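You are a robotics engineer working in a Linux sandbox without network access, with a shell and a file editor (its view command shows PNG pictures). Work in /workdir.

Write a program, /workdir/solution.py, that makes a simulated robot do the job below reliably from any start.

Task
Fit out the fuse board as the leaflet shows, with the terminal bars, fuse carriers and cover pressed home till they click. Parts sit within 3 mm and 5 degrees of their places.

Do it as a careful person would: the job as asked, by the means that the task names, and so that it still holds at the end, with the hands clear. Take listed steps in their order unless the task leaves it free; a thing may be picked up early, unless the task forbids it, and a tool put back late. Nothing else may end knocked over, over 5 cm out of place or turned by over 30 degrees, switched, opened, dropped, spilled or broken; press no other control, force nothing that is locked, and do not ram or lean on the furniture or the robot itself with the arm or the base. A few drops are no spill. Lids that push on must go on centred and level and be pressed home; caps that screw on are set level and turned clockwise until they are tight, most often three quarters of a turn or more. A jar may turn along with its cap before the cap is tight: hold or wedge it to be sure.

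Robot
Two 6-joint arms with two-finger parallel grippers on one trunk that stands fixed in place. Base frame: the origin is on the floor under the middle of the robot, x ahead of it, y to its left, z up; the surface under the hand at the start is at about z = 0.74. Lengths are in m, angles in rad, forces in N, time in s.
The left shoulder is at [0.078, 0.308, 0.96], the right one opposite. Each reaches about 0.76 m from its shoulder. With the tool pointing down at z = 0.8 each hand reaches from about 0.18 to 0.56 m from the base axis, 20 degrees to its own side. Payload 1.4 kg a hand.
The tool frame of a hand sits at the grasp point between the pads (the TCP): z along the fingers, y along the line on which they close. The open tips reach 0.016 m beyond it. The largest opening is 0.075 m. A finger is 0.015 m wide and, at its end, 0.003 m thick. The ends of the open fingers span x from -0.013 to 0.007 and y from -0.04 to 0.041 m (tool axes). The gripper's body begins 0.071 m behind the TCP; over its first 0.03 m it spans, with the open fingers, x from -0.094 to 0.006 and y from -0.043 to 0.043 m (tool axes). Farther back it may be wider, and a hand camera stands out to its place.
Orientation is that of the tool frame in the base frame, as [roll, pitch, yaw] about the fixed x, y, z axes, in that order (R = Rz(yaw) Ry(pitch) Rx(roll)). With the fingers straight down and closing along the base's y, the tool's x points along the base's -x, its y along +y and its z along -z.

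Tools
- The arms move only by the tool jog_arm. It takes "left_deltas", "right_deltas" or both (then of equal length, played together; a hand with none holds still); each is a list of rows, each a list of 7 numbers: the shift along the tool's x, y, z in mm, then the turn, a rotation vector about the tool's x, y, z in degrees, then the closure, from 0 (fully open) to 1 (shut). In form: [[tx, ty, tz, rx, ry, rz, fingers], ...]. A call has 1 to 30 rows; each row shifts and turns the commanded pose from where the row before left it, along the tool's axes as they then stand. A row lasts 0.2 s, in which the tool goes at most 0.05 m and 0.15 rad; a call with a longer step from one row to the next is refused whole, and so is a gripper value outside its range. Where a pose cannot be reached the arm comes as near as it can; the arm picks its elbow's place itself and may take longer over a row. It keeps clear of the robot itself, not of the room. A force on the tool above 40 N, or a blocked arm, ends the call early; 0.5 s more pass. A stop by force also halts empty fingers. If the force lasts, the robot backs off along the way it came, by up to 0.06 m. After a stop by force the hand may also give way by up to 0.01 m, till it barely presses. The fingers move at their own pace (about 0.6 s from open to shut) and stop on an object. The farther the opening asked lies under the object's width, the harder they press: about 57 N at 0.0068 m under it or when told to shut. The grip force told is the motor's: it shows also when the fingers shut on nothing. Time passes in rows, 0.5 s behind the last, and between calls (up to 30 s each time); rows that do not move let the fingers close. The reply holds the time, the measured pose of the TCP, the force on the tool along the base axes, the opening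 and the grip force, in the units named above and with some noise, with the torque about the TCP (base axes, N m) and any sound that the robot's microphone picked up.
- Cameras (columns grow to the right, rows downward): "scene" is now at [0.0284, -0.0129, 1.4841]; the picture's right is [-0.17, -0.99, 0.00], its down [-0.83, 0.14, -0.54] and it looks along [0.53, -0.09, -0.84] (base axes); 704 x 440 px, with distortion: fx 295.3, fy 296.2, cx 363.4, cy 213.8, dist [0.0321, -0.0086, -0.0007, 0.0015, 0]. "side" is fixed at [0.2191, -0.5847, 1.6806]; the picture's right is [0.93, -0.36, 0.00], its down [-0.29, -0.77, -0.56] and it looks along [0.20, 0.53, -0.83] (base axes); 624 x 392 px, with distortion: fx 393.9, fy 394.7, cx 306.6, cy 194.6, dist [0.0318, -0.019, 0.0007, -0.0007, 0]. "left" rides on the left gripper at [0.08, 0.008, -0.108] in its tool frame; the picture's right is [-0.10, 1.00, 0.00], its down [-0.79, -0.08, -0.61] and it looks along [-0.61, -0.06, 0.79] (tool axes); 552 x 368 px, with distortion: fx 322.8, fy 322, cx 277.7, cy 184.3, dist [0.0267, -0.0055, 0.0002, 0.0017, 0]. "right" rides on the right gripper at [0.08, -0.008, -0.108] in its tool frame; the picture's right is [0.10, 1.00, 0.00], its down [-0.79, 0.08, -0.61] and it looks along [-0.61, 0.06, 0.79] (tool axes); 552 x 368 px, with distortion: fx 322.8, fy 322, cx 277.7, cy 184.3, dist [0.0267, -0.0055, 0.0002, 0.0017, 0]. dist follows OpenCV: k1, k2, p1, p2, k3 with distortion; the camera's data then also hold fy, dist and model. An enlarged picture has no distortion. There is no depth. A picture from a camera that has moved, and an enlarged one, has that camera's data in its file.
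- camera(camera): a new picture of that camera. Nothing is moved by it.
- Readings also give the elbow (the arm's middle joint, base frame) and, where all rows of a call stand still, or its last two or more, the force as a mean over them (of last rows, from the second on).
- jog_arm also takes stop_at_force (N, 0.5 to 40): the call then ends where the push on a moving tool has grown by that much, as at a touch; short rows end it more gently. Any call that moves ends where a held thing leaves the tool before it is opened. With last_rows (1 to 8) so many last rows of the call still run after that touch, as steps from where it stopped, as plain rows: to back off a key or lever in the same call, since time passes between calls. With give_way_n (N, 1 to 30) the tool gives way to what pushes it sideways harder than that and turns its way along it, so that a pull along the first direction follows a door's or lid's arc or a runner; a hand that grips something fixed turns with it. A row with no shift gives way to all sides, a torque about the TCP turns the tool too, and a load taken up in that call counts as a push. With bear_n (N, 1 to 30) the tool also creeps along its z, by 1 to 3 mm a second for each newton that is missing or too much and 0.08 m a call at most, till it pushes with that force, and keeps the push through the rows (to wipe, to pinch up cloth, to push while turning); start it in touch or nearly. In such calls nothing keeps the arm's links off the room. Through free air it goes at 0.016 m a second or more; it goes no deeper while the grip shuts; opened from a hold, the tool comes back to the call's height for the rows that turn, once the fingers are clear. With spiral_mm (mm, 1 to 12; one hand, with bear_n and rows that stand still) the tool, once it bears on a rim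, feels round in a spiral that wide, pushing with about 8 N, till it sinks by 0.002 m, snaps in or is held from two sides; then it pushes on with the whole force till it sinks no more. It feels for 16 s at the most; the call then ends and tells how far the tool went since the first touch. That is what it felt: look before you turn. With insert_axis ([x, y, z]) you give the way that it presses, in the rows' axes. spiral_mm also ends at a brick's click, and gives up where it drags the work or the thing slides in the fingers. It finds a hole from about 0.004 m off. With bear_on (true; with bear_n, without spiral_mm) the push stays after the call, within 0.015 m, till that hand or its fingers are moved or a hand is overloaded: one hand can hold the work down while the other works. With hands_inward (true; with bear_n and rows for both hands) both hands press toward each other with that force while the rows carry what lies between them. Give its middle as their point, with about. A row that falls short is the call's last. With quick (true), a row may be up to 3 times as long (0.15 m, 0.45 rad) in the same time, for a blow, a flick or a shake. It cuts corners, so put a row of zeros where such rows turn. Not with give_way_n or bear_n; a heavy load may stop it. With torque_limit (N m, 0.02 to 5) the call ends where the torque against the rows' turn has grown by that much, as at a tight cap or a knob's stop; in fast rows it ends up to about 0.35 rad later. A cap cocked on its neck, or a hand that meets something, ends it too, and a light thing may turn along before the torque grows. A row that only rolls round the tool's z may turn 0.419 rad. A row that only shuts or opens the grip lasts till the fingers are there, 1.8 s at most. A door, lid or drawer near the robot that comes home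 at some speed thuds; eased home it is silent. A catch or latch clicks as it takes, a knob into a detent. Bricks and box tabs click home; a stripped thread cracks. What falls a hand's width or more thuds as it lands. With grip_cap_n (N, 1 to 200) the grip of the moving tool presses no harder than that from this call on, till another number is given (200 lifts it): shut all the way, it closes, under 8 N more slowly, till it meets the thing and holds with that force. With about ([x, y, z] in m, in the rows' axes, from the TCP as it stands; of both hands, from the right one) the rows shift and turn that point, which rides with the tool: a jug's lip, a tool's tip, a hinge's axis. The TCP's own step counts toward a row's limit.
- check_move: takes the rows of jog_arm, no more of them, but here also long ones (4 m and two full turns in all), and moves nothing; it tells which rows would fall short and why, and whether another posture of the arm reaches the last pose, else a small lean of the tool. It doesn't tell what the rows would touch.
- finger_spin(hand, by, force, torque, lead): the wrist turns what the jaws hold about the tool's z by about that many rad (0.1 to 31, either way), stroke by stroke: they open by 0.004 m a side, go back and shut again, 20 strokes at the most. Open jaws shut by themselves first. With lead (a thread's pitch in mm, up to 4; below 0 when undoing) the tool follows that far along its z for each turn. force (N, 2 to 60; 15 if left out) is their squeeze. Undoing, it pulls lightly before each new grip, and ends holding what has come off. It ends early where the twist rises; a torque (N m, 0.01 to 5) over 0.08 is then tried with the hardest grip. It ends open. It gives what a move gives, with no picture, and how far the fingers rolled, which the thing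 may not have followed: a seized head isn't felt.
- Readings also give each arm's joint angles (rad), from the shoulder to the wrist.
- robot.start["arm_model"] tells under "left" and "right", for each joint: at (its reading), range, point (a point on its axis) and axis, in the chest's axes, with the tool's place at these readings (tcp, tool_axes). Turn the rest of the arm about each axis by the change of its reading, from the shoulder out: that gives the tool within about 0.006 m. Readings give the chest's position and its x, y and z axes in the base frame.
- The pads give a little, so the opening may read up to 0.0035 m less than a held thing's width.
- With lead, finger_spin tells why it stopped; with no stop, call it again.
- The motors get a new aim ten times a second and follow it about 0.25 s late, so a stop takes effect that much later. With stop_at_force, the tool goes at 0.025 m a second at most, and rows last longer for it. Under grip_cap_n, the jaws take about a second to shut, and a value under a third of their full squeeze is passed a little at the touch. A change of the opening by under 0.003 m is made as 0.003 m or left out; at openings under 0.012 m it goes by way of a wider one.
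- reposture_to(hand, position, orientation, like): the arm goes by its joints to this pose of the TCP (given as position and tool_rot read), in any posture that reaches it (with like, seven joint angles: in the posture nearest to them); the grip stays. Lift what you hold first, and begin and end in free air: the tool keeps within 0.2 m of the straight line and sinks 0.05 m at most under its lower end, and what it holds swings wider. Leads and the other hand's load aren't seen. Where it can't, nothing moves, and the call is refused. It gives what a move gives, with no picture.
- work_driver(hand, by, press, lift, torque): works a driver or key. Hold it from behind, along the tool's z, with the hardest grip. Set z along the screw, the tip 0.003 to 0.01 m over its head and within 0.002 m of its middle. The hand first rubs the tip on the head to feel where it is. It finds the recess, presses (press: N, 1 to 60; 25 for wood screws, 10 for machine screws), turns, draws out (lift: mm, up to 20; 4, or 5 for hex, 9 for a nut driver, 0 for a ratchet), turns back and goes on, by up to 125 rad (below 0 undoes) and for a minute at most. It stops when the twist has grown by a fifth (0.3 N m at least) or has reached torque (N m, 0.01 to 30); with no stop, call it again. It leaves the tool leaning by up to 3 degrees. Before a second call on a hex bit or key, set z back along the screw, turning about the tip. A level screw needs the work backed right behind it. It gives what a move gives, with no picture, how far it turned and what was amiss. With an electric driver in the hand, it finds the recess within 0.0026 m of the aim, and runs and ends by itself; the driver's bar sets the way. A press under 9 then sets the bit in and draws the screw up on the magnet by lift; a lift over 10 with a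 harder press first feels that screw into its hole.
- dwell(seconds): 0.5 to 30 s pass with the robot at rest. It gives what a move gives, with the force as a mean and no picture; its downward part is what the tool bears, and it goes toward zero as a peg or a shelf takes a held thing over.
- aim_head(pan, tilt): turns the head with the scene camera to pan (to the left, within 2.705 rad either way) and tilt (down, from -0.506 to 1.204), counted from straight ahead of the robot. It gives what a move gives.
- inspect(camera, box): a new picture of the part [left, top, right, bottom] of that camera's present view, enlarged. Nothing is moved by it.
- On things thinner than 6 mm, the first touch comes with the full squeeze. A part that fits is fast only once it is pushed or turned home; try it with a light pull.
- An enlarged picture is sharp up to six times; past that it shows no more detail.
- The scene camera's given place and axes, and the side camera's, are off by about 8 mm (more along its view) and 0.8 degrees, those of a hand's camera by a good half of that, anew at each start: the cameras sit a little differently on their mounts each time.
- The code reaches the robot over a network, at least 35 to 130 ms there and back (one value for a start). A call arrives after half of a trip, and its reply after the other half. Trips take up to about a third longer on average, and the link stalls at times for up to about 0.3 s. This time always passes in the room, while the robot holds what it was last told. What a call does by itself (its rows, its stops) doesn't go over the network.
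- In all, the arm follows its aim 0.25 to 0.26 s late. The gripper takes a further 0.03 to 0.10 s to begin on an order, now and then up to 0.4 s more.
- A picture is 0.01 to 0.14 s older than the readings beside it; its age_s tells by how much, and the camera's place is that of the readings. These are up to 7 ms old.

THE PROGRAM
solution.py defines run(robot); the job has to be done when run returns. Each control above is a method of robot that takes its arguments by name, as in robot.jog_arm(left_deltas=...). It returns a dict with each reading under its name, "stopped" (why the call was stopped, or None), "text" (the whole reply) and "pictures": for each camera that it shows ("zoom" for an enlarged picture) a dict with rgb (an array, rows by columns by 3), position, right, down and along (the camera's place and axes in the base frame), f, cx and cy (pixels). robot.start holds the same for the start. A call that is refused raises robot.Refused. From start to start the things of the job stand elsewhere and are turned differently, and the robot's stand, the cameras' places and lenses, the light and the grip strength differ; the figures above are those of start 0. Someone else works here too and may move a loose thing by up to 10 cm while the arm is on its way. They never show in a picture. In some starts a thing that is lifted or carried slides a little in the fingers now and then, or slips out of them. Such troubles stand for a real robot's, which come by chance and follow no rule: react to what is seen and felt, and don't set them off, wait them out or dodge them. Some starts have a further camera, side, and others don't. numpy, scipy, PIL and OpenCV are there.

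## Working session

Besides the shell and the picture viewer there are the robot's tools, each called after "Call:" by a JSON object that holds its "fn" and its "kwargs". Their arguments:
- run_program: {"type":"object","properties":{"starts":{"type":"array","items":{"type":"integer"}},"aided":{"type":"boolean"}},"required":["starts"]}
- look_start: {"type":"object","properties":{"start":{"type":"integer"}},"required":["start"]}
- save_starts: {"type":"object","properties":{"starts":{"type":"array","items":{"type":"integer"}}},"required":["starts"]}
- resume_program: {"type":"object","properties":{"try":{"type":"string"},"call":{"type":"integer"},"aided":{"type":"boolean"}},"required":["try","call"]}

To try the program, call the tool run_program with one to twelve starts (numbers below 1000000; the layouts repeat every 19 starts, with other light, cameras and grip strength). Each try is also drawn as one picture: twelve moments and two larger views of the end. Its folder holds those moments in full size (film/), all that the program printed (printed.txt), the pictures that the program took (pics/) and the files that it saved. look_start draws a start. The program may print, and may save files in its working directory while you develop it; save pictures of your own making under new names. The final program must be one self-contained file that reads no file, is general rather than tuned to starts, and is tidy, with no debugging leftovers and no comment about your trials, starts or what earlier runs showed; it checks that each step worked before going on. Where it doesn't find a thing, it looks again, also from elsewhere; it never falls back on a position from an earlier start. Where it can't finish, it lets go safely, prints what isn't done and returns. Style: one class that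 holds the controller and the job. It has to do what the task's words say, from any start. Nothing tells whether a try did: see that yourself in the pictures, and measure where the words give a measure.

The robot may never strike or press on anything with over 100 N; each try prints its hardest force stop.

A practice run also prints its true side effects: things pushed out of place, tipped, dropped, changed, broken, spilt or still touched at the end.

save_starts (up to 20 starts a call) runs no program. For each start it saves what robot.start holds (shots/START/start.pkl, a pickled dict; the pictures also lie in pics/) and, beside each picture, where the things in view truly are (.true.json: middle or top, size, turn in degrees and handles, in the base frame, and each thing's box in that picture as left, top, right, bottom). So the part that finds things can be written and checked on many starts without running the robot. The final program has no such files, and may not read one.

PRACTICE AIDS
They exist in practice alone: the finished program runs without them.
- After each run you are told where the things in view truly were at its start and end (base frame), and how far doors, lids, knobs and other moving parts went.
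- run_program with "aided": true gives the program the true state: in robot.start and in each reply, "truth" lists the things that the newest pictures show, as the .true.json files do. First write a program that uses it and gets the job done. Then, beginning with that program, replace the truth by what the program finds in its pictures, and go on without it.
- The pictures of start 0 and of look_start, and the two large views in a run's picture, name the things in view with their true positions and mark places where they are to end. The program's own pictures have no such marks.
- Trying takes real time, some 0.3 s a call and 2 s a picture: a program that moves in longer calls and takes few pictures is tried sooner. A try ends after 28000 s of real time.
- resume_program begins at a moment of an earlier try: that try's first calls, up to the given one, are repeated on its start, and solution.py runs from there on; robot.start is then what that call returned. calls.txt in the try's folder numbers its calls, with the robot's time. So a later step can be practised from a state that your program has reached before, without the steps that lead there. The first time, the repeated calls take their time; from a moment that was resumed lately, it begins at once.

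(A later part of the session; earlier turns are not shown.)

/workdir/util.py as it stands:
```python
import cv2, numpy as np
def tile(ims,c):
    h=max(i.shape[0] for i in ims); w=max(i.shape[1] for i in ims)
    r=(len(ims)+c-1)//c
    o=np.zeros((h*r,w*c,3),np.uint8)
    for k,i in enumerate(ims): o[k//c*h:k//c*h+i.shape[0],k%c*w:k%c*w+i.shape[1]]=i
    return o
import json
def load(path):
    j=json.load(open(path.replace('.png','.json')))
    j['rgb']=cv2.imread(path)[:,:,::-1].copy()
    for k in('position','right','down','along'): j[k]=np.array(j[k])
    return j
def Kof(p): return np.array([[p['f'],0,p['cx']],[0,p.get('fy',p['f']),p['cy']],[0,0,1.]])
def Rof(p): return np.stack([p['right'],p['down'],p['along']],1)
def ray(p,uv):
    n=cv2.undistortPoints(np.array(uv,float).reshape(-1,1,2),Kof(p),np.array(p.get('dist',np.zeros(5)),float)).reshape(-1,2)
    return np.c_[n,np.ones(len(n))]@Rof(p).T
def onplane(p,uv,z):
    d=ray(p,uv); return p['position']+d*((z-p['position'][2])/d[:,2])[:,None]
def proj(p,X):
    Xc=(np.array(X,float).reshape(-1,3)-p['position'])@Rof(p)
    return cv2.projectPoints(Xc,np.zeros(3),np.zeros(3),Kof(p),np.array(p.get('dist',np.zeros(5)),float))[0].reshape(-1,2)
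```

```bash
cd /workdir; cat src/a_head.py src/b_models.py
```

```text
"""Fits out the fuse board: terminal bars, shields, fuse carriers and cover, in the leaflet's order.

The head camera finds the board and the loose parts. The hand cameras then fit box models of
the board and the parts to their pictures, which guides each grip and each insertion and
teaches the program how far the soft arms are from their readings.
Lengths are in mm and poses are 4x4 matrices, in the base frame unless said otherwise.
"""
from collections import Counter
from contextlib import suppress
from functools import cache
from itertools import product
from types import SimpleNamespace as Record

import cv2
import numpy as np
from scipy.optimize import least_squares
from scipy.spatial.transform import Rotation

TABLE_Z = 740.0


# ---------------------------------------------------------------- poses

def turn(vector):
    return cv2.Rodrigues(np.array(vector, float))[0]


def frame(position=(0, 0, 0), axes=None):
    pose = np.eye(4)
    pose[:3, 3] = position
    if axes is not None:
        pose[:3, :3] = axes
    return pose


def spin(x=0.0, y=0.0, z=0.0):
    """A pure turn by a rotation vector in degrees."""
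    return frame(axes=turn(np.radians([x, y, z])))


QUARTER_TURNS = np.array([frame(axes=axes.round()) for axes in Rotation.create_group("O").as_matrix()])


def raised(pose, height):
    return frame((0, 0, height)) @ pose


def inverse(pose):
    return frame(-pose[:3, :3].T @ pose[:3, 3], pose[:3, :3].T)


def apply(pose, points):
    return np.asarray(points, float) @ pose[:3, :3].T + pose[:3, 3]


def step(twist):
    return frame(twist[:3], turn(twist[3:]))


def between(a, b):
    """The shift and the rotation vector that lead from pose a to pose b, in a's axes."""
    axes = a[:3, :3].T
    return np.r_[axes @ (b[:3, 3] - a[:3, 3]), Rotation.from_matrix(axes @ b[:3, :3]).as_rotvec()]


def spread(shift, degrees):
    """Covariance of a pose from its standard deviations."""
    return np.diag(np.r_[np.broadcast_to(shift, 3), np.radians(np.broadcast_to(degrees, 3))] ** 2)


def carried(cov, pose):
    """The covariance of a frame with this pose, expressed in the frame that the pose is given in."""
    adjoint = np.kron(np.eye(2), pose[:3, :3])
    adjoint[:3, 3:] = np.cross(pose[:3, 3], pose[:3, :3].T).T
    return adjoint @ cov @ adjoint.T


def heading(pose):
    return np.degrees(np.arctan2(pose[1, 0], pose[0, 0]))


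def lie_of(pose):
    """The least quarter turn that brings a pose's z nearest to upright."""
    return max(QUARTER_TURNS, key=lambda lie: pose[2, :3] @ lie[:3, 2] + 1e-3 * np.trace(lie))


def levelled(pose, height=None):
    """A pose with the same heading but lying flat, at the same or a given height."""
    lie = lie_of(pose)
    return frame((*pose[:2, 3], pose[2, 3] if height is None else height)) @ spin(z=heading(pose @ lie)) @ lie.T


def both_ways(angles):
    return (0, *(sign * angle for angle in angles for sign in (-1, 1)))


def cheapest(plans):
    return min(filter(None, plans), key=lambda plan: plan.cost, default=None)


# ---------------------------------------------------------------- what the things look like

RGB = dict(table=(155, 160, 152), wood=(185, 145, 85), housing=(75, 58, 52), frame=(45, 30, 25),
           cream=(225, 220, 185), paper=(240, 238, 215), brass=(205, 160, 55), brown=(75, 45, 35),
           green=(40, 130, 50), red=(190, 35, 30), white=(235, 235, 225), blue=(40, 60, 170),
           yellow=(225, 190, 30), clear=(125, 138, 132), steel=(170, 165, 160))
WAY_COLOURS = ("green", "red", "white", "blue", "red", "yellow", "white", "blue")

# The board's frame: x to the right, y away from the robot, z up from the table.
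WAYS_X, WAYS_Y, WAY_PITCH, WAYS_TOP = -30.0, -12.6, 28.0, 45.9
CLIPS_X, CLIPS_Y, CLIPS_TOP = (-90.0, 30.0), 52.3, 45.5
HOUSING_TOP, POCKET_FLOOR = 35.5, 41.0

# A part's frame stands under the middle of its body, and the fingers close along its x.
# size: the body (the cover's handle), which begins at the height `base`; below: how far it
# reaches under its frame; weight: in N; tip: the fingertips' height in a grip; slants: by how
# much the closing fingers may have to tip and turn it; leans, tilts: how the hand may lean and
# the part be tilted while it is fitted; entry: the height over its seat at which it clears all
# rims; caught: the height under which it has surely entered; firm: that under which it may be
# let go; pushes: in N, while it is held; release: how far the fingers open beside it in its
# seat; press: the height and the opening at which the fingertips press it home.
KINDS = dict(
    bar=Record(size=(10.0, 80.0, 14.0), base=0.0, below=0.0, radius=0.3, weight=0.8, tip=5.0,
               slants=((8, 0), (14, 0), (20, 0), (0, 20), (8, 20), (14, 20)),
               leans=(-35, -10), tilts=(2, 4, 6, 8, 10, 12),
               entry=7.0, caught=5.3, firm=5.3, pushes=(), release=10, press=(14.5, 0)),
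    shield=Record(size=(22.0, 52.0, 14.0), base=0.0, below=0.0, radius=0.0, weight=0.1, tip=6.5,
                  slants=((0, 15), (0, 30)), leans=(-35, 40), tilts=(),
                  entry=7.0, caught=5.3, firm=5.3, pushes=(), release=3, press=(14, 0)),
    carrier=Record(size=(20.0, 46.0, 20.0), base=0.0, below=18.0, radius=1.5, weight=0.2, tip=6.0,
                   slants=(), leans=(-35, 52), tilts=(),
                   entry=18.0, caught=14.0, firm=10.0, pushes=(11, 15, 19, 23), release=6, press=(20, 9)),
    cover=Record(size=(60.5, 9.5, 16.5), base=45.0, below=0.0, radius=1.0, weight=0.6, tip=48.0,
                 slants=(), leans=(-30, 30), tilts=(),
                 entry=41.5, caught=8.0, firm=7.0, pushes=(9, 14, 19), release=6, press=(45, 75)))
COVER_SIZE = (237.0, 68.0, 45.0)
SCREWS_Y, BLADES_Y = range(-33, 34, 11), (-14, 14)
RACK_TOP = 26.0
LEAFLET_SLOPE = 58.3


def block(x, y, z, size, colour, radius=0.0, weight=1.0):
    """A box that stands on the point x, y, z; its weight tells how much its edges count in a fit."""
    span = [(x - size[0] / 2, x + size[0] / 2), (y - size[1] / 2, y + size[1] / 2), (z, z + size[2])]
    return span, RGB[colour], radius, weight


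def solid(blocks, grooves=()):
    """A model made of boxes; grooves are points on dark lines that run along its x."""
    span, colour, radius, weight = (np.array(column, float) for column in zip(*blocks))
    return Record(span=span, colour=colour, radius=radius, weight=weight, grooves=np.reshape(grooves, (-1, 3)))


def corners(model):
    return np.concatenate([model.span[:, (0, 1, 2), sides] for sides in product((0, 1), repeat=3)])


def turned_model(model, lie):
    """A model as it is given in a frame that is turned against its own by quarter turns."""
    span = np.sort(np.einsum("ji,njk->nik", lie[:3, :3], model.span), 2)
    return Record(**{**vars(model), "span": span, "grooves": model.grooves if lie[2, 2] > 0 else model.grooves[:0]})


def body_model(kind, colour):
    shape = KINDS[kind]
    return solid([block(0, 0, shape.base, shape.size, colour, shape.radius)])


def rack_blocks():
    """The stretch of the rack that a carrier stands in, in the carrier's frame."""
    return [block(0, 0, -RACK_TOP, (64, 53, RACK_TOP - 0.2), "wood", weight=0),
            block(0, 0, -RACK_TOP, (64, 66, 8), "wood", weight=0),
            *(block(0, y, -0.2, (64, 4.5, 0.1), "housing", weight=0) for y in BLADES_Y)]


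def part_model(kind, colour, racked=False):
    shape, grooves = KINDS[kind], []
    blocks = [block(0, 0, shape.base, shape.size, colour, shape.radius)]
    if kind == "bar":
        blocks += [block(0, y, shape.size[2], (5.3, 5.3, 1), "steel", weight=0) for y in SCREWS_Y]
        grooves = list(product((-1.5, 0, 1.5), SCREWS_Y, [shape.size[2] + 1.1]))
    if kind == "carrier":
        blocks += [block(0, y, -shape.below, (6, 2, shape.below), "brass") for y in BLADES_Y]
    if kind == "cover":
        blocks.append(block(0, 0, 0, COVER_SIZE, "clear", weight=0))
    return solid(blocks + rack_blocks() * racked, grooves)


def board_blocks():
    top = HOUSING_TOP
    blocks = [block(0, 0, 0, (360.7, 170.1, 11.3), "wood"),
              block(0, 0, 8, (318.6, 142.7, top - 8), "housing", 2),
              block(WAYS_X, -57.7, top, (224, 18.2, 0.1), "paper"),
              block(128, -54.7, top, (42.3, 10.2, 0.1), "paper"),
              block(128, -9.8, top - 3, (39.9, 60.1, 15.2), "cream", 2),
              block(128, -16, top + 12, (18, 12, 10), "red", 1, 0),
              block(WAYS_X, WAYS_Y, top, (229.2, 59.4, WAYS_TOP - top), "frame", weight=0.3)]
    for x in CLIPS_X:
        blocks.append(block(x, CLIPS_Y, top, (83.4, 11, 2.9), "cream"))
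        for end in (-1, 1):
            blocks.append(block(x + end * 43.1, CLIPS_Y, top, (2.8, 19, CLIPS_TOP - top), "cream"))
            blocks += [block(x + end * 34.8, CLIPS_Y + side * 8.1, top, (13.8, 2.8, CLIPS_TOP - top), "cream")
                       for side in (-1, 1)]
    return blocks


def leaflet_blocks():
    """The leaflet lying flat, from the middle of its lower edge, with its largest patches of print."""
    patches = ((100, 44, 146, 68), (-103, 49, 125, 50), (-154, 227, 80, 32), (-60, 122, 300, 36), (115, 207, 170, 42))
    return [block(0, 150.5, -3, (423, 301, 3), "paper"),
            *(block(x, y, 0, (width, height, 0.1), "housing" if n < 3 else "table", weight=float(n == 0))
              for n, (x, y, width, height) in enumerate(patches))]


def seats():
    """The parts' places on the board, in the leaflet's order."""
    def seat(name, kind, colour, position, yaw=0):
        return Record(name=name, kind=kind, colour=colour, pose=frame(position) @ spin(z=yaw),
                      filled=False, done=False, pushed=0)
    bars = [seat(f"terminal bar {n + 1}", "bar", "brass", (x, CLIPS_Y, HOUSING_TOP + 2.9), 90)
            for n, x in enumerate(CLIPS_X)]
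    ways = [seat(f"{colour} {kind} of way {n + 1}", kind, colour, (WAYS_X + WAY_PITCH * (n - 3.5), WAYS_Y, z))
            for kind, z in (("shield", POCKET_FLOOR), ("carrier", POCKET_FLOOR + 14))
            for n, colour in enumerate(WAY_COLOURS)]
    return [*bars, *ways, seat("cover", "cover", "brown", (WAYS_X, WAYS_Y, HOUSING_TOP))]


def top_of(kind):
    return KINDS[kind].base + KINDS[kind].size[2]


def middle_of(kind):
    return frame((0, 0, top_of(kind) - KINDS[kind].size[2] / 2))


def resting_poses(kind):
    """The six ways in which a part can lie on the table, with its middle over the origin."""
    turns = spin(), spin(x=90), spin(x=-90), spin(y=90), spin(y=-90), spin(y=180)
    poses = [turned @ inverse(middle_of(kind)) for turned in turns]
    return [raised(pose, TABLE_Z - apply(pose, corners(part_model(kind, "white")))[:, 2].min()) for pose in poses]


def turns_left(kind, pose):
    """The quarter turns that stand a part upright. Only a carrier is tall enough to be turned about its length."""
    across, _, upward = lie_of(pose)[:3, 2]
    return int(1 - upward + abs(across) * (kind != "carrier"))


# The hand in its tool frame. A finger is two convex pieces, with y counted from its pad.
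FINGER = (np.array([(6, 0, 15.5), (6, 3, 15.5), (-6, 0, 15.5), (-6, 3, 15.5),
                    (6, 0, -12), (6, 8, -12), (-33, 0, -12)]),
          np.array([(6, 0, -12), (6, 8, -12), (-33, 0, -12),
                    (9, 25, -58), (9, 25, -75), (-80, -1, -60), (6, 0, -75)]))
APEX = np.array([6, 1.67, 15.5])
FULL_OPENING = 75.0
```

```bash
cd /workdir; cat src/c_vision.py; cat src/dev.py; cat show.py n.sh resume.py
```

```text
# ---------------------------------------------------------------- pictures and model fitting

EDGES = np.array([(a, b, c, i, j) for a, b, c in ((0, 1, 2), (1, 2, 0), (2, 0, 1))
                  for i in (0, 1) for j in (0, 1)])
GAMMA = 2.2    # edges are placed in linear light, where blur does not shift them


def make_view(picture):
    """An enlarged picture with its camera's told pose and a mask of the pixels that may be used."""
    rgb = picture["rgb"].astype(np.float32)
    axes = Rotation.from_matrix(np.stack([picture[key] for key in ("right", "down", "along")], 1))
    return Record(rgb=cv2.GaussianBlur(rgb, (0, 0), 0.7), light=cv2.GaussianBlur((rgb / 255) ** GAMMA, (0, 0), 0.7),
                  size=np.array(rgb.shape[1::-1]),
                  f=picture["f"], centre=np.array([picture["cx"], picture["cy"]]),
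                  told=frame(np.array(picture["position"]) * 1000, axes.as_matrix()),
                  free=np.ones(rgb.shape[:2], np.uint8))


def copied(view):
    return Record(**{**vars(view), "free": view.free.copy()})


def project(view, points):
    return view.f * points[..., :2] / np.maximum(points[..., 2:], 1.0) + view.centre


def rays(view, pixels):
    flat = (np.asarray(pixels, float) - view.centre) / view.f
    return np.concatenate([flat, np.ones_like(flat[..., :1])], -1)


def on_plane(view, camera, pixels, height):
    """Where the pixels' rays meet the level plane at this height."""
    along = rays(view, pixels) @ camera[:3, :3].T
    return camera[:3, 3] + along * (height - camera[2, 3]) / np.minimum(along[..., 2:], -1e-3)


def sample(image, pixels):
    pixels = pixels.astype(np.float32)
    return cv2.remap(image, pixels[..., 0], pixels[..., 1], cv2.INTER_LINEAR, borderMode=cv2.BORDER_REPLICATE)


def grid(centre, size):
    """Points a quarter of a millimetre apart on a rectangle or a line, in rows along y."""
    steps = (np.linspace(-side / 2, side / 2, int(4 * side) + 1) for side in size)
    return np.stack(np.meshgrid(*steps), -1).reshape(int(4 * size[1]) + 1, -1, 3) + centre


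def colours_at(view, pose, points):
    return sample(view.rgb, project(view, apply(pose, points))) + 1


def tinted(colours):
    """Colours with their brightness played down, since shade changes it more than the hue."""
    colours = np.asarray(colours, np.float32)
    return colours - 0.6 * colours.mean(-1, keepdims=True)


def usable(view, pixels):
    whole = np.round(pixels).astype(np.int32)
    inside = np.clip(whole, 2, np.int32(view.size - 3))
    return (whole == inside).all(-1) & (view.free[inside[..., 1], inside[..., 0]] > 0)


def hide(view, points, margin):
    """Bars the outline of these points (camera frame), grown by some pixels, from use."""
    hull = cv2.convexHull(np.round(project(view, points)).astype(np.int32))
    cv2.fillConvexPoly(view.free, hull, 0)
    cv2.polylines(view.free, [hull], True, 0, 2 * int(margin) + 1)


def hide_hand(view, tool, opening):
    margin = 1.5 + view.f / 110
    for piece, side in product(FINGER, (-1, 1)):
        hide(view, apply(tool, (piece + (0, opening / 2, 0)) * (1, side, 1)), margin)
    hide(view, apply(tool, list(product([9], (-90, 90), (-63, -120)))), margin)


def cast(scene, directions):
    """What each ray meets among (model, pose) pairs: depth, colour, face axis, model and box number."""
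    count = len(directions)
    hit = Record(depth=np.full(count, np.inf), colour=np.tile(np.array(RGB["table"], float), (count, 1)),
                 face=np.full(count, 2), model=np.full(count, -1), box=np.full(count, -1))
    for number, (model, pose) in enumerate(scene):
        along = directions @ pose[:3, :3]
        along = np.where(np.abs(along) < 1e-9, 1e-9, along)[:, None]
        low, high = ((model.span[:, :, end] - inverse(pose)[:3, 3]) / along for end in (0, 1))
        near = np.minimum(low, high)
        depth = near.max(2)
        depth = np.where((depth <= np.maximum(low, high).min(2)) & (depth > 0), depth, np.inf)
        ray = np.flatnonzero(depth.min(1) < hit.depth)
        box = depth[ray].argmin(1)
        hit.depth[ray], hit.colour[ray] = depth[ray, box], model.colour[box]
        hit.face[ray], hit.model[ray], hit.box[ray] = near[ray, box].argmax(1), number, box
    hit.shaded = hit.colour * np.where(hit.face == 2, 1.0, 0.8)[:, None]
    return hit


def edge_axes(view, pose, points, directions):
    """The pixels of points on a model's edges, with the edges' tangents and normals there."""
    pixels = project(view, apply(pose, points))
    tangent = project(view, apply(pose, points + 0.1 * directions)) - pixels
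    tangent /= np.linalg.norm(tangent, axis=1)[:, None] + 1e-12
    return pixels, tangent, tangent[:, ::-1] * (-1, 1)


def outline(view, model, pose, others, creases):
    """Points on the model's edges that should show, with the change of colour expected across them."""
    eye = inverse(pose)[:3, 3]
    marks = [np.empty((0, 3))]
    for box, (edge, (a, b, c, i, j)) in product(np.flatnonzero(model.weight > 0), enumerate(EDGES)):
        span, radius = model.span[box], model.radius[box]
        facing = int((eye[b] - span[b, i]) * (2 * i - 1) > 0) + int((eye[c] - span[c, j]) * (2 * j - 1) > 0)
        if facing == 0 or (facing == 2 and (radius > 0.6 or not creases)):
            continue
        line = np.empty((40, 3))
        line[:, a], line[:, b], line[:, c] = np.linspace(*span[a] + (radius, -radius), 40), span[b, i], span[c, j]
        seen = apply(pose, line)
        pixels = project(view, seen)
        near = (seen[:, 2] > 10) & (np.abs(pixels - view.size / 2) < 0.6 * view.size).all(1)
        run = np.r_[0, np.cumsum(np.linalg.norm(np.diff(pixels, axis=0), axis=1) * (near[1:] & near[:-1]))]
        at = np.interp(np.arange(2.5, run[-1] - 2, 4.0), run, line[:, a])
        marks.append(np.c_[np.full(len(at), box), np.full(len(at), edge), at])
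    box, edge, at = np.concatenate(marks).T
    box, n = box.astype(int), np.arange(len(at))
    a, b, c, i, j = EDGES[edge.astype(int)].T
    points, along, inward = np.zeros((3, len(at), 3))
    points[n, a], points[n, b], points[n, c] = at, model.span[box, b, i], model.span[box, c, j]
    along[n, a], inward[n, b], inward[n, c] = 1, 1 - 2 * i, 1 - 2 * j
    pixels, _, normal = edge_axes(view, pose, points, along)
    far_left, left, right, far_right = (cast([(model, pose), *others], rays(view, pixels + side * normal))
                                        for side in (-2.0, -0.3, 0.3, 2.0))
    crease = (far_left.colour == far_right.colour).all(1)
    keep = (usable(view, pixels)
            & (((left.model == 0) & (left.box == box)) | ((right.model == 0) & (right.box == box)))
            & (np.minimum(left.depth, right.depth) > apply(pose, points)[:, 2] * (1 - 4 / view.f) - 0.3)
            & (left.colour == far_left.colour).all(1) & (right.colour == far_right.colour).all(1)
            & (~crease | ((far_left.face != far_right.face) & creases)))
    outward = np.cross(along, points - eye)
    outward *= (-np.sign((outward * inward).sum(1)) / np.linalg.norm(outward, axis=1))[:, None]
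    points += model.radius[box][:, None] * (inward + outward)
    grooves = model.grooves[usable(view, project(view, apply(pose, model.grooves))) & (eye[2] > model.grooves[:, 2])]
    ones = np.ones(len(grooves))
    return Record(points=np.r_[points[keep], grooves], along=np.r_[along[keep], np.outer(ones, (1, 0, 0))],
                  change=np.r_[(far_right.shaded - far_left.shaded)[keep], 0 * grooves],
                  crease=np.r_[crease[keep], ones == 0], weight=np.r_[model.weight[box][keep], ones],
                  groove=np.r_[np.zeros(keep.sum(), bool), ones == 1])


def find_edges(view, pose, marks, reach):
    """The picture's edge nearest to each mark, within some pixels: its place, normal and strength."""
    pixels, tangent, normal = edge_axes(view, pose, marks.points, marks.along)
    offsets = np.arange(-reach - 2, reach + 2.1, 0.5)
    across = pixels[:, None] + offsets[None, :, None] * normal[:, None]
    profile = sum(sample(view.light, across + k * tangent[:, None]) for k in (-1.2, 0, 1.2)) / 3
    profile *= 255 / GAMMA * (profile.mean(1, keepdims=True) + 0.003) ** (1 / GAMMA - 1)
    change, offsets = profile[:, 4:] - profile[:, :-4], offsets[2:-2]
    hollow = (profile[:, 4:] + profile[:, :-4] - 2 * profile[:, 2:-2]).sum(2)
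    expected = marks.change / (np.linalg.norm(marks.change, axis=1)[:, None] + 1e-6)
    size = np.where(marks.groove[:, None], hollow, np.linalg.norm(change, axis=2))
    response = np.where((marks.crease | marks.groove)[:, None], size, (change * expected[:, None]).sum(2))
    response *= usable(view, across[:, 2:-2])
    before, here, after = response[:, :-2], response[:, 1:-1], response[:, 2:]
    peak = (here >= before) & (here > after) & (before != 0) & (after != 0)
    score = (peak * np.maximum(here, 0) ** 1.5 / (np.abs(size[:, 1:-1]) + 1e-6)
             * np.exp(-0.5 * (offsets[1:-1] / (0.8 * reach + 1)) ** 2))
    best = np.arange(len(score)), score.argmax(1)
    bend = np.minimum(before[best] - 2 * here[best] + after[best], -1e-6)
    offset = offsets[1:-1][best[1]] + 0.5 * np.clip(0.5 * (before[best] - after[best]) / bend, -1, 1)
    return pixels + offset[:, None] * normal, normal, np.clip((here[best] - 5) / 25, 0, 1) * (score[best] > 0)


def fit_edges(view, model, pose, prior, cov, others=(), reaches=(6, 4, 3, 2)):
    """Refines a pose (camera frame); gives it with its covariance and the share of edges that agree."""
    information = np.linalg.inv(cov)
    for reach in reaches:
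        marks = outline(view, model, pose, others, reach <= 3)
        if (~marks.crease).sum() < 8:
            return Record(pose=pose, cov=cov, quality=0.0)
        found, normal, strength = find_edges(view, pose, marks, reach)
        for round_ in range(5):
            seen = apply(pose, marks.points)
            miss = ((found - project(view, seen)) * normal).sum(1)
            slope = np.c_[normal, -(normal * seen[:, :2]).sum(1) / seen[:, 2]] * view.f / seen[:, 2:] @ pose[:3, :3]
            slope = np.c_[slope, np.cross(marks.points, slope)]
            scale = max(0.5, reach * (0.6 - 0.09 * round_))
            weight = strength * marks.weight / (2 * scale * (1 + (miss / scale) ** 2)) ** 2
            total = (slope.T * weight) @ slope + information
            pose = pose @ step(np.linalg.solve(total, slope.T @ (weight * miss) - information @ between(prior, pose)))
    agree = (np.abs(miss) < 1.2) & (strength > 0.1)
    return Record(pose=pose, cov=np.linalg.inv(total), quality=agree[~marks.crease].mean())


def colour_marks(view, model, pose, others, rng):
    """Points on and beside the model, most of them near its edges, with their expected colours."""
    ends = corners(model)[np.tile(model.weight > 0, 8)]
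    seen = apply(pose, ends)
    pixels, pad = project(view, seen), 12 * view.f / max(np.median(seen[:, 2]), 60)
    low, high = np.maximum(pixels.min(0) - pad, -0.15 * view.size), np.minimum(pixels.max(0) + pad, 1.15 * view.size)
    if (high - low < 8).any():
        return None
    cell = np.sqrt(np.prod(high - low) / 9000)
    mesh = np.stack(np.meshgrid(*(np.arange(a, b, cell) for a, b in zip(low, high))), -1)
    directions = rays(view, mesh.reshape(-1, 2))
    hit = cast([(model, pose), *others], directions)
    points = np.where((hit.model >= 0)[:, None], apply(inverse(pose), directions * np.minimum(hit.depth, 1e4)[:, None]),
                      on_plane(view, inverse(pose), mesh.reshape(-1, 2), ends[:, 2].min()))
    beside = np.linalg.norm((points - np.clip(points, ends.min(0), ends.max(0)))[:, :2], axis=1) < 12
    image = hit.shaded.reshape(*mesh.shape[:2], 3)
    contrast = np.linalg.norm(image - cv2.GaussianBlur(image, (0, 0), 3), axis=2).ravel()
    chance = (np.minimum(contrast, 30) + 4) * beside
    if np.count_nonzero(chance) < 30:
        return None
    chosen = rng.choice(len(points), min(500, np.count_nonzero(chance)), replace=False, p=chance / chance.sum())
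    return points[chosen], hit.shaded[chosen]


def search_pose(view, model, prior, cov, others=(), tries=1200):
    """Cross-entropy search around a prior pose, scored by how expected and seen colours correlate."""
    rng = np.random.default_rng(0)
    mean, scatter = np.zeros(6), cov
    for round_ in range(5):
        if round_ in (0, 2):
            marks = colour_marks(view, model, prior @ step(mean), others, rng)
            if marks is None:
                return prior, 0.0
        twists = rng.multivariate_normal(mean, scatter, tries * (1 if round_ else 2), method="eigh")
        twists[0] = mean
        axes = prior[:3, :3] @ Rotation.from_rotvec(twists[:, 3:]).as_matrix()
        points = np.float32(marks[0]) @ np.float32(axes.transpose(0, 2, 1))
        pixels = np.float32(project(view, points + np.float32(apply(prior, twists[:, :3]))[:, None]))
        blurred = cv2.GaussianBlur(tinted(view.rgb), (0, 0), np.clip(0.12 * np.median(pixels.std(0)), 1, 6))
        used = usable(view, pixels)[..., None].astype(np.float32)
        count = used.sum(1, keepdims=True) + 1e-3
        seen, wanted = sample(blurred, pixels), tinted(marks[1])[None]
        seen, wanted = (used * (colours - (used * colours).sum(1, keepdims=True) / count) for colours in (seen, wanted))
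        match = (seen * wanted).sum((1, 2)) / np.sqrt((seen ** 2).sum((1, 2)) * (wanted ** 2).sum((1, 2)) + 1e-3)
        match *= np.minimum(1, count.ravel() / (0.7 * np.median(count) + 10))
        score = match - 0.004 * ((twists @ np.linalg.inv(cov)) * twists).sum(1)
        best = np.argsort(-score)[:30]
        mean = np.average(twists[best], 0, np.exp((score[best] - score[best[0]]) / 0.03))
        scatter = 1.3 * np.cov(twists[best].T) + 0.002 * cov
    return prior @ step(mean), match[best[0]]


def locate(view, model, prior, cov, others=(), tries=1200):
    """A model's pose in the camera's frame: a coarse search by colour, then a fit to the edges."""
    pose, match = search_pose(view, model, prior, cov, others, tries)
    fit = fit_edges(view, model, pose, prior, 2 * cov, others)
    fit.match = match
    return fit


def locate_part(view, model, prior, cov, others, tries):
    """Like locate; but a row of screws also fits when it is whole screws off, so those places are compared."""
    shifts = both_ways((SCREWS_Y.step, 2 * SCREWS_Y.step)) if len(model.grooves) else [0]
    return max((locate(view, model, prior @ frame((0, shift, 0)), cov, others, tries) for shift in shifts),
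               key=lambda fit: fit.match + fit.quality)


def find_apex(view, pixel):
    """The topmost point of the dark fingertip that is expected near this pixel, or None."""
    zoom = 4 * view.f / 323
    reach = int(9 * zoom)
    patch = cv2.getRectSubPix(view.rgb, (2 * reach + 1,) * 2, tuple(map(float, pixel)))
    grey = cv2.resize(patch, None, fx=4, fy=4, interpolation=cv2.INTER_CUBIC).max(2)
    dark, light = np.percentile(grey, 1.5), np.median(grey[:len(grey) // 2])
    _, labels, stats, _ = cv2.connectedComponentsWithStats((grey < (dark + light) / 2).astype(np.uint8))
    rising = [n for n, (_, top, _, height, _) in enumerate(stats)
              if n and top > 0 and top + height == len(grey) and height > 4 * zoom]
    if light < dark + 45 or not rising:
        return None
    finger = max(rising, key=lambda n: stats[n, 4])
    top = stats[finger, 1]
    columns = np.nonzero(labels[top:top + int(3 * zoom)] == finger)[1]
    if np.ptp(columns) > 14 * zoom:
        return None
    return pixel - reach + np.array([columns.mean() + 0.5, top]) / 4 - 0.5


import pickle, time, traceback
DEG = np.array([1, 1, 1, 57.3, 57.3, 57.3])
LOG = Record(n=0, clock=0.0, fits=[], calls=[], lines=[], states={})
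def note(*a):
    f = lambda x: ('[' + ' '.join(f'{v:.1f}' for v in x) + ']' if isinstance(x, np.ndarray) else f'{x:.2f}' if isinstance(x, (float, np.floating)) else str(x))
    LOG.lines.append(f'{LOG.n:4d} {LOG.clock:5.0f} ' + ' '.join(map(f, a)))
class Proxy:
    def __init__(s, robot): s._r = robot; s.start = robot.start; s.Refused = robot.Refused
    def __getattr__(s, name):
        def f(**k):
            LOG.n += 1
            r = getattr(s._r, name)(**k)
            if 'clock' in r:
                LOG.clock = r['clock']
                LOG.calls.append((LOG.n, name, k, {a: b for a, b in r.items() if a not in ('pictures', 'text')}))
                odd = [l for l in r['text'].split('\n') if not l.startswith(('left_', 'right_', 'clock', 'chest', 'head pan', 'left joints', 'right joints', 'stops so far', 'truth'))]
                if odd: note('TEXT', ' / '.join(odd)[:300])
            elif 'pictures' in r: r['pictures']['zoom']['call'] = LOG.n
            return r
        return f
_make_view, _locate = make_view, locate
def make_view(p):
    v = _make_view(p); v.call = p.get('call'); return v
def locate(view, model, prior, cov, others=(), tries=1200):
    fit = _locate(view, model, prior, cov, others, tries)
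    if tries != 300: LOG.fits.append(dict(call=view.call, free=cv2.imencode('.png', view.free)[1], model=model, prior=prior, cov=cov, others=others, tries=tries, fit=fit, line=len(LOG.lines)))
    return fit
def checkpoint(job):
    open('notes.txt', 'w').write('\n'.join(LOG.lines) + '\n')
    LOG.states[LOG.n] = pickle.dumps({k: v if k != 'whole' else Record(f=v.f, centre=v.centre, told=v.told, size=v.size) for k, v in vars(job).items() if k not in ('robot', 'prepare')})
_fill = FuseBoardJob.fill
def fill(self, seat):
    self.send(self.moved or self.arms[0], still=1); checkpoint(self); note('checkpoint'); return _fill(self, seat)
FuseBoardJob.fill = fill
_push = FuseBoardJob.push_home
def push_home(self, seat):
    self.send(self.moved or self.arms[0], still=1); checkpoint(self); note('checkpoint'); return _push(self, seat)
FuseBoardJob.push_home = push_home
def script(job): job.run()
RESUME = None; FIRST = {}
def run(robot):
    try:
        if RESUME:
            import base64, zlib
            call, blob = RESUME[min(RESUME, key=lambda c: abs(c - robot.start['clock']))]
            job = FuseBoardJob.__new__(FuseBoardJob); vars(job).update(pickle.loads(zlib.decompress(base64.b64decode(blob)))); job.robot = Proxy(robot); LOG.n = call
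            job.prepare = lambda: None; job.mirages = []; job.take_readings(robot.start)
            if not hasattr(job, 'moved'): job.moved = None
            if not hasattr(job, 'rack'):
                job.loose = [make_thing(t.kind, t.colour, t.pose, t.ground) for t in job.loose]; job.doubted = set()
                first = pickle.loads(zlib.decompress(base64.b64decode(FIRST[call]))) if call in FIRST else vars(job)
                job.rack = [(solid(rack_blocks()), t.pose) for t in first['loose'] if t.ground == 'wood']
            job.whole.size = np.array(job.sizes['scene'])
            old = job.seats; job.seats = seats()
            for a, b in zip(old, job.seats): b.filled = a.filled; b.done = getattr(a, 'done', a.filled)
        else: job = FuseBoardJob(Proxy(robot))
        script(job)
    except Exception:
        note(traceback.format_exc()); print(traceback.format_exc()[-600:])
    finally:
        import resource; note('cpu', time.process_time(), 'MB', resource.getrusage(0).ru_maxrss / 1000)
        open('notes.txt', 'w').write('\n'.join(LOG.lines) + '\n'); pickle.dump(LOG, open('log.pkl', 'wb'))
"""python3 show.py RUN call[,call..] [cols] [crop x0,y0,x1,y1] [zoom] [nofit] -> tmp/a.png with the fits drawn"""
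import sys,pickle,glob
from main import *
from util import load,tile
def rundir(r): return sorted(glob.glob(f'/workdir/runs/{r}*'))[0]
def picfile(run,call):
    d=rundir(run)
    calls=[int(l.split()[0]) for l in open(d+'/calls.txt') if l.split()[-1]=='inspect']
    files=sorted(glob.glob(d+'/pics/*_zoom.png'),key=lambda f:int(f.split('/')[-1].split('_')[0]))
    return files[calls.index(call)-len(calls)]
def getview(run,f):
    p=load(picfile(run,f['call'])); v=make_view(p); v.raw=p['rgb']; v.free=cv2.imdecode(f['free'],0); return v
def getlog(run):
    L=pickle.load(open(rundir(run)+"/log.pkl","rb"))
    for f in L.fits:
        for m in [f["model"]]+[o[0] for o in f["others"]]:
            if not hasattr(m,"grooves"): m.grooves=np.zeros((0,3))
    return L
def draw(im,v,model,pose,others,zoom,col):
    o=outline(v,model,pose,others,True)
    for (u,w),c in zip(project(v,apply(pose,o.points)),o.crease):
        u,w=int(round((u+.5)*zoom-.5)),int(round((w+.5)*zoom-.5))
        if 0<=u<im.shape[1] and 0<=w<im.shape[0]: cv2.circle(im,(u,w),int(zoom>1.4),(255,255,0) if c else col,-1)
if __name__=='__main__':
    run=sys.argv[1]; L=getlog(run); ims=[]; zoom=float(sys.argv[5]) if len(sys.argv)>5 else 1
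    for c in map(int,sys.argv[2].split(',')):
        im=cv2.resize(cv2.imread(picfile(run,c)),None,fx=zoom,fy=zoom,interpolation=cv2.INTER_CUBIC)
        im=(255*(im/255.)**.7).astype(np.uint8)
        for f in L.fits:
            if f['call']==c and 'nofit' not in sys.argv: draw(im,getview(run,f),f['model'],f['fit'].pose,f['others'],zoom,(255,0,255) if len(f['model'].span)>10 else (0,255,0))
        if len(sys.argv)>4 and ',' in sys.argv[4]:
            x0,y0,x1,y1=[int(int(x)*zoom) for x in sys.argv[4].split(',')]; im=im[y0:y1,x0:x1].copy()
        cv2.putText(im,str(c),(3,14),0,.5,(255,255,255)); ims.append(im)
    cv2.imwrite('/workdir/tmp/a.png',tile(ims,int(sys.argv[3]) if len(sys.argv)>3 else 3))
#!/bin/bash
# n.sh RUN [from-call] [to-call] : notes without tracebacks (RUN may be 026_start20)
grep -v "^ *File\|^    \+[^ 0-9]\|^Trace" $(ls -d runs/$1* | head -1)/notes.txt | awk -v f=${2:-0} -v t=${3:-99999} '($1+0>=f && $1+0<=t) || $1+0==0' | sed 's/; the commanded pose is now the measured one//; s/(the readings are from after the stop)//; s/the force on the tool passed its limit/FORCE/' | cut -c1-170
"""python3 resume.py RUN CALL [RUN CALL ...] [extra files] -> solution.py that goes on from those checkpoints (chosen by the clock)"""
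import sys,subprocess,base64,zlib
from show import getlog,rundir
args=[a for a in sys.argv[1:] if not a.endswith('.py')]
subprocess.run(['python3','build.py',*[a for a in sys.argv[1:] if a.endswith('.py')]])
out={}
for run,call in zip(args[::2],map(int,args[1::2])):
    L=getlog(run); assert call in L.states, sorted(L.states)
    out[[r['clock'] for n,_,_,r in L.calls if n==call][0]]=(call,base64.b64encode(zlib.compress(L.states[call]))); print(rundir(run),call)
open('solution.py','a').write(f"\nRESUME = {out!r}\n")
```

```bash
cd /workdir; ./n.sh 053_start138 377 410; python3 show.py 053_start138 395,401,404 3 x 1
```

```text
 377   802 checkpoint
 377   802 == blue shield of way 8 left 35 0 0 36.00 28.76 tilt 0.00
 381   808 loose 0.82 0.86 [3.3 -1.6 -1.1 -0.1 -0.1 0.1]
 382   810   settle [0.2 -0.3 2.0]
 383   810 loose 0.84 1.00 [-0.0 -0.1 -0.3 -0.2 -0.2 -0.0]
 384   814   settle [0.6 -0.7 1.9]
 385   815 gripped [0.6 -0.7 1.9] 21.10
 390   826   settle [0.8 0.2 1.2]
 391   826 held 0.91 1.00 [0.3 0.8 -0.1 -0.0 0.4 0.2]
 391   826 held 0.90 1.00 [0.4 1.5 -0.5 0.3 0.5 0.3]
 391   826 board 0.82 0.73 [-0.3 0.9 0.2 0.0 -0.0 0.1] [0.0 0.1 0.1 0.1 0.1 0.0]
 392   830   settle [-0.0 1.3 -3.7]
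 393   831   settle [-0.5 1.7 -4.2]
 394   833   settle [-0.7 0.3 0.8]
 395   833 held 0.86 1.00 [0.3 1.0 -0.1 0.4 0.3 0.2]
 395   833 held 0.87 1.00 [0.4 1.5 -0.4 0.5 0.5 0.4]
 395   833 board 0.82 0.71 [-0.2 0.2 0.3 0.0 -0.0 0.1] [0.0 0.1 0.1 0.1 0.1 0.0]
 395   833 off [-0.2 0.5 13.7]
 397   840 bear 4 [0.0 0.0] [0.7 -1.1 3.0] [0.1 -1.0 4.8] [0.1 0.0 -0.1] False
 398   841 eased [1.0 -1.8 5.5]
 401   845 board 0.83 0.73 [0.4 -0.5 -0.2 0.1 -0.0 0.0] [0.1 0.1 0.1 0.1 0.1 0.0]
 401   845 seated 0.88 0.79 [0.2 -0.4 1.8 -7.2 0.7 -0.1]
 402   846 checkpoint
 402   846 == push blue shield of way 8 left False 0 [-5.9 -44.7 -14.2] 16.19
 404   848 board 0.83 0.64 [-0.4 -0.4 -0.4 -0.0 0.1 -0.0] [0.1 0.1 0.1 0.1 0.1 0.1]
 404   848 seated 0.84 0.58 [-0.1 -0.1 1.6 0.4 -0.6 0.1]
 405   851   settle [1.3 -0.3 3.1]
 406   853   settle [0.2 0.3 -0.5]
 407   856 down [0.5 -0.3 3.0]
 408   858 bear 4 [0.0 0.0] [0.6 0.7 4.2] [1.9 1.0 3.1] [-0.1 -0.4 -0.2] False
RuntimeError: the blue carrier of way 8 could not be fitted
```

```bash
cd /workdir; ls runs | tail -70 | tr '\n' ' '; for r in runs/04[4-9]* runs/05[013]*; do [ -f $r/notes.txt ] && awk -v r=$(basename $r) '/== .*shield/{s=1} /== .*carrier/{s=0} s&&/seated/{print r, $0}' $r/notes.txt; done > tmp/seated.txt; wc -l tmp/seated.txt; awk '{q=$6; print int(q*10)/10}' tmp/seated.txt | sort | uniq -c
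```

```text
035_start89 036_start91 036_start92 036_start93 036_start94 037_start92 038_start92 039_start91 040_start93 041_start94 042_start95 042_start96 042_start97 042_start98 043_start97 044_start100 044_start101 044_start102 044_start103 044_start104 044_start105 044_start106 044_start99 045_start103 046_start99 047_start99 048_start107 048_start108 048_start109 048_start110 048_start111 048_start112 048_start113 048_start114 048_start115 048_start118 048_start123 048_start124 050_start110 050_start123 050_start18 050_start58 050_start80 051_start110 051_start123 051_start18 052_start116 052_start117 052_start119 052_start120 052_start121 052_start122 052_start125 052_start126 052_start127 052_start128 052_start129 052_start130 053_start131 053_start132 053_start133 053_start134 053_start135 053_start136 053_start137 053_start138 053_start139 053_start140 053_start141 053_start142 255 tmp/seated.txt
      1 0.5
      2 0.7
     29 0.8
     69 0.9
    154 1
```

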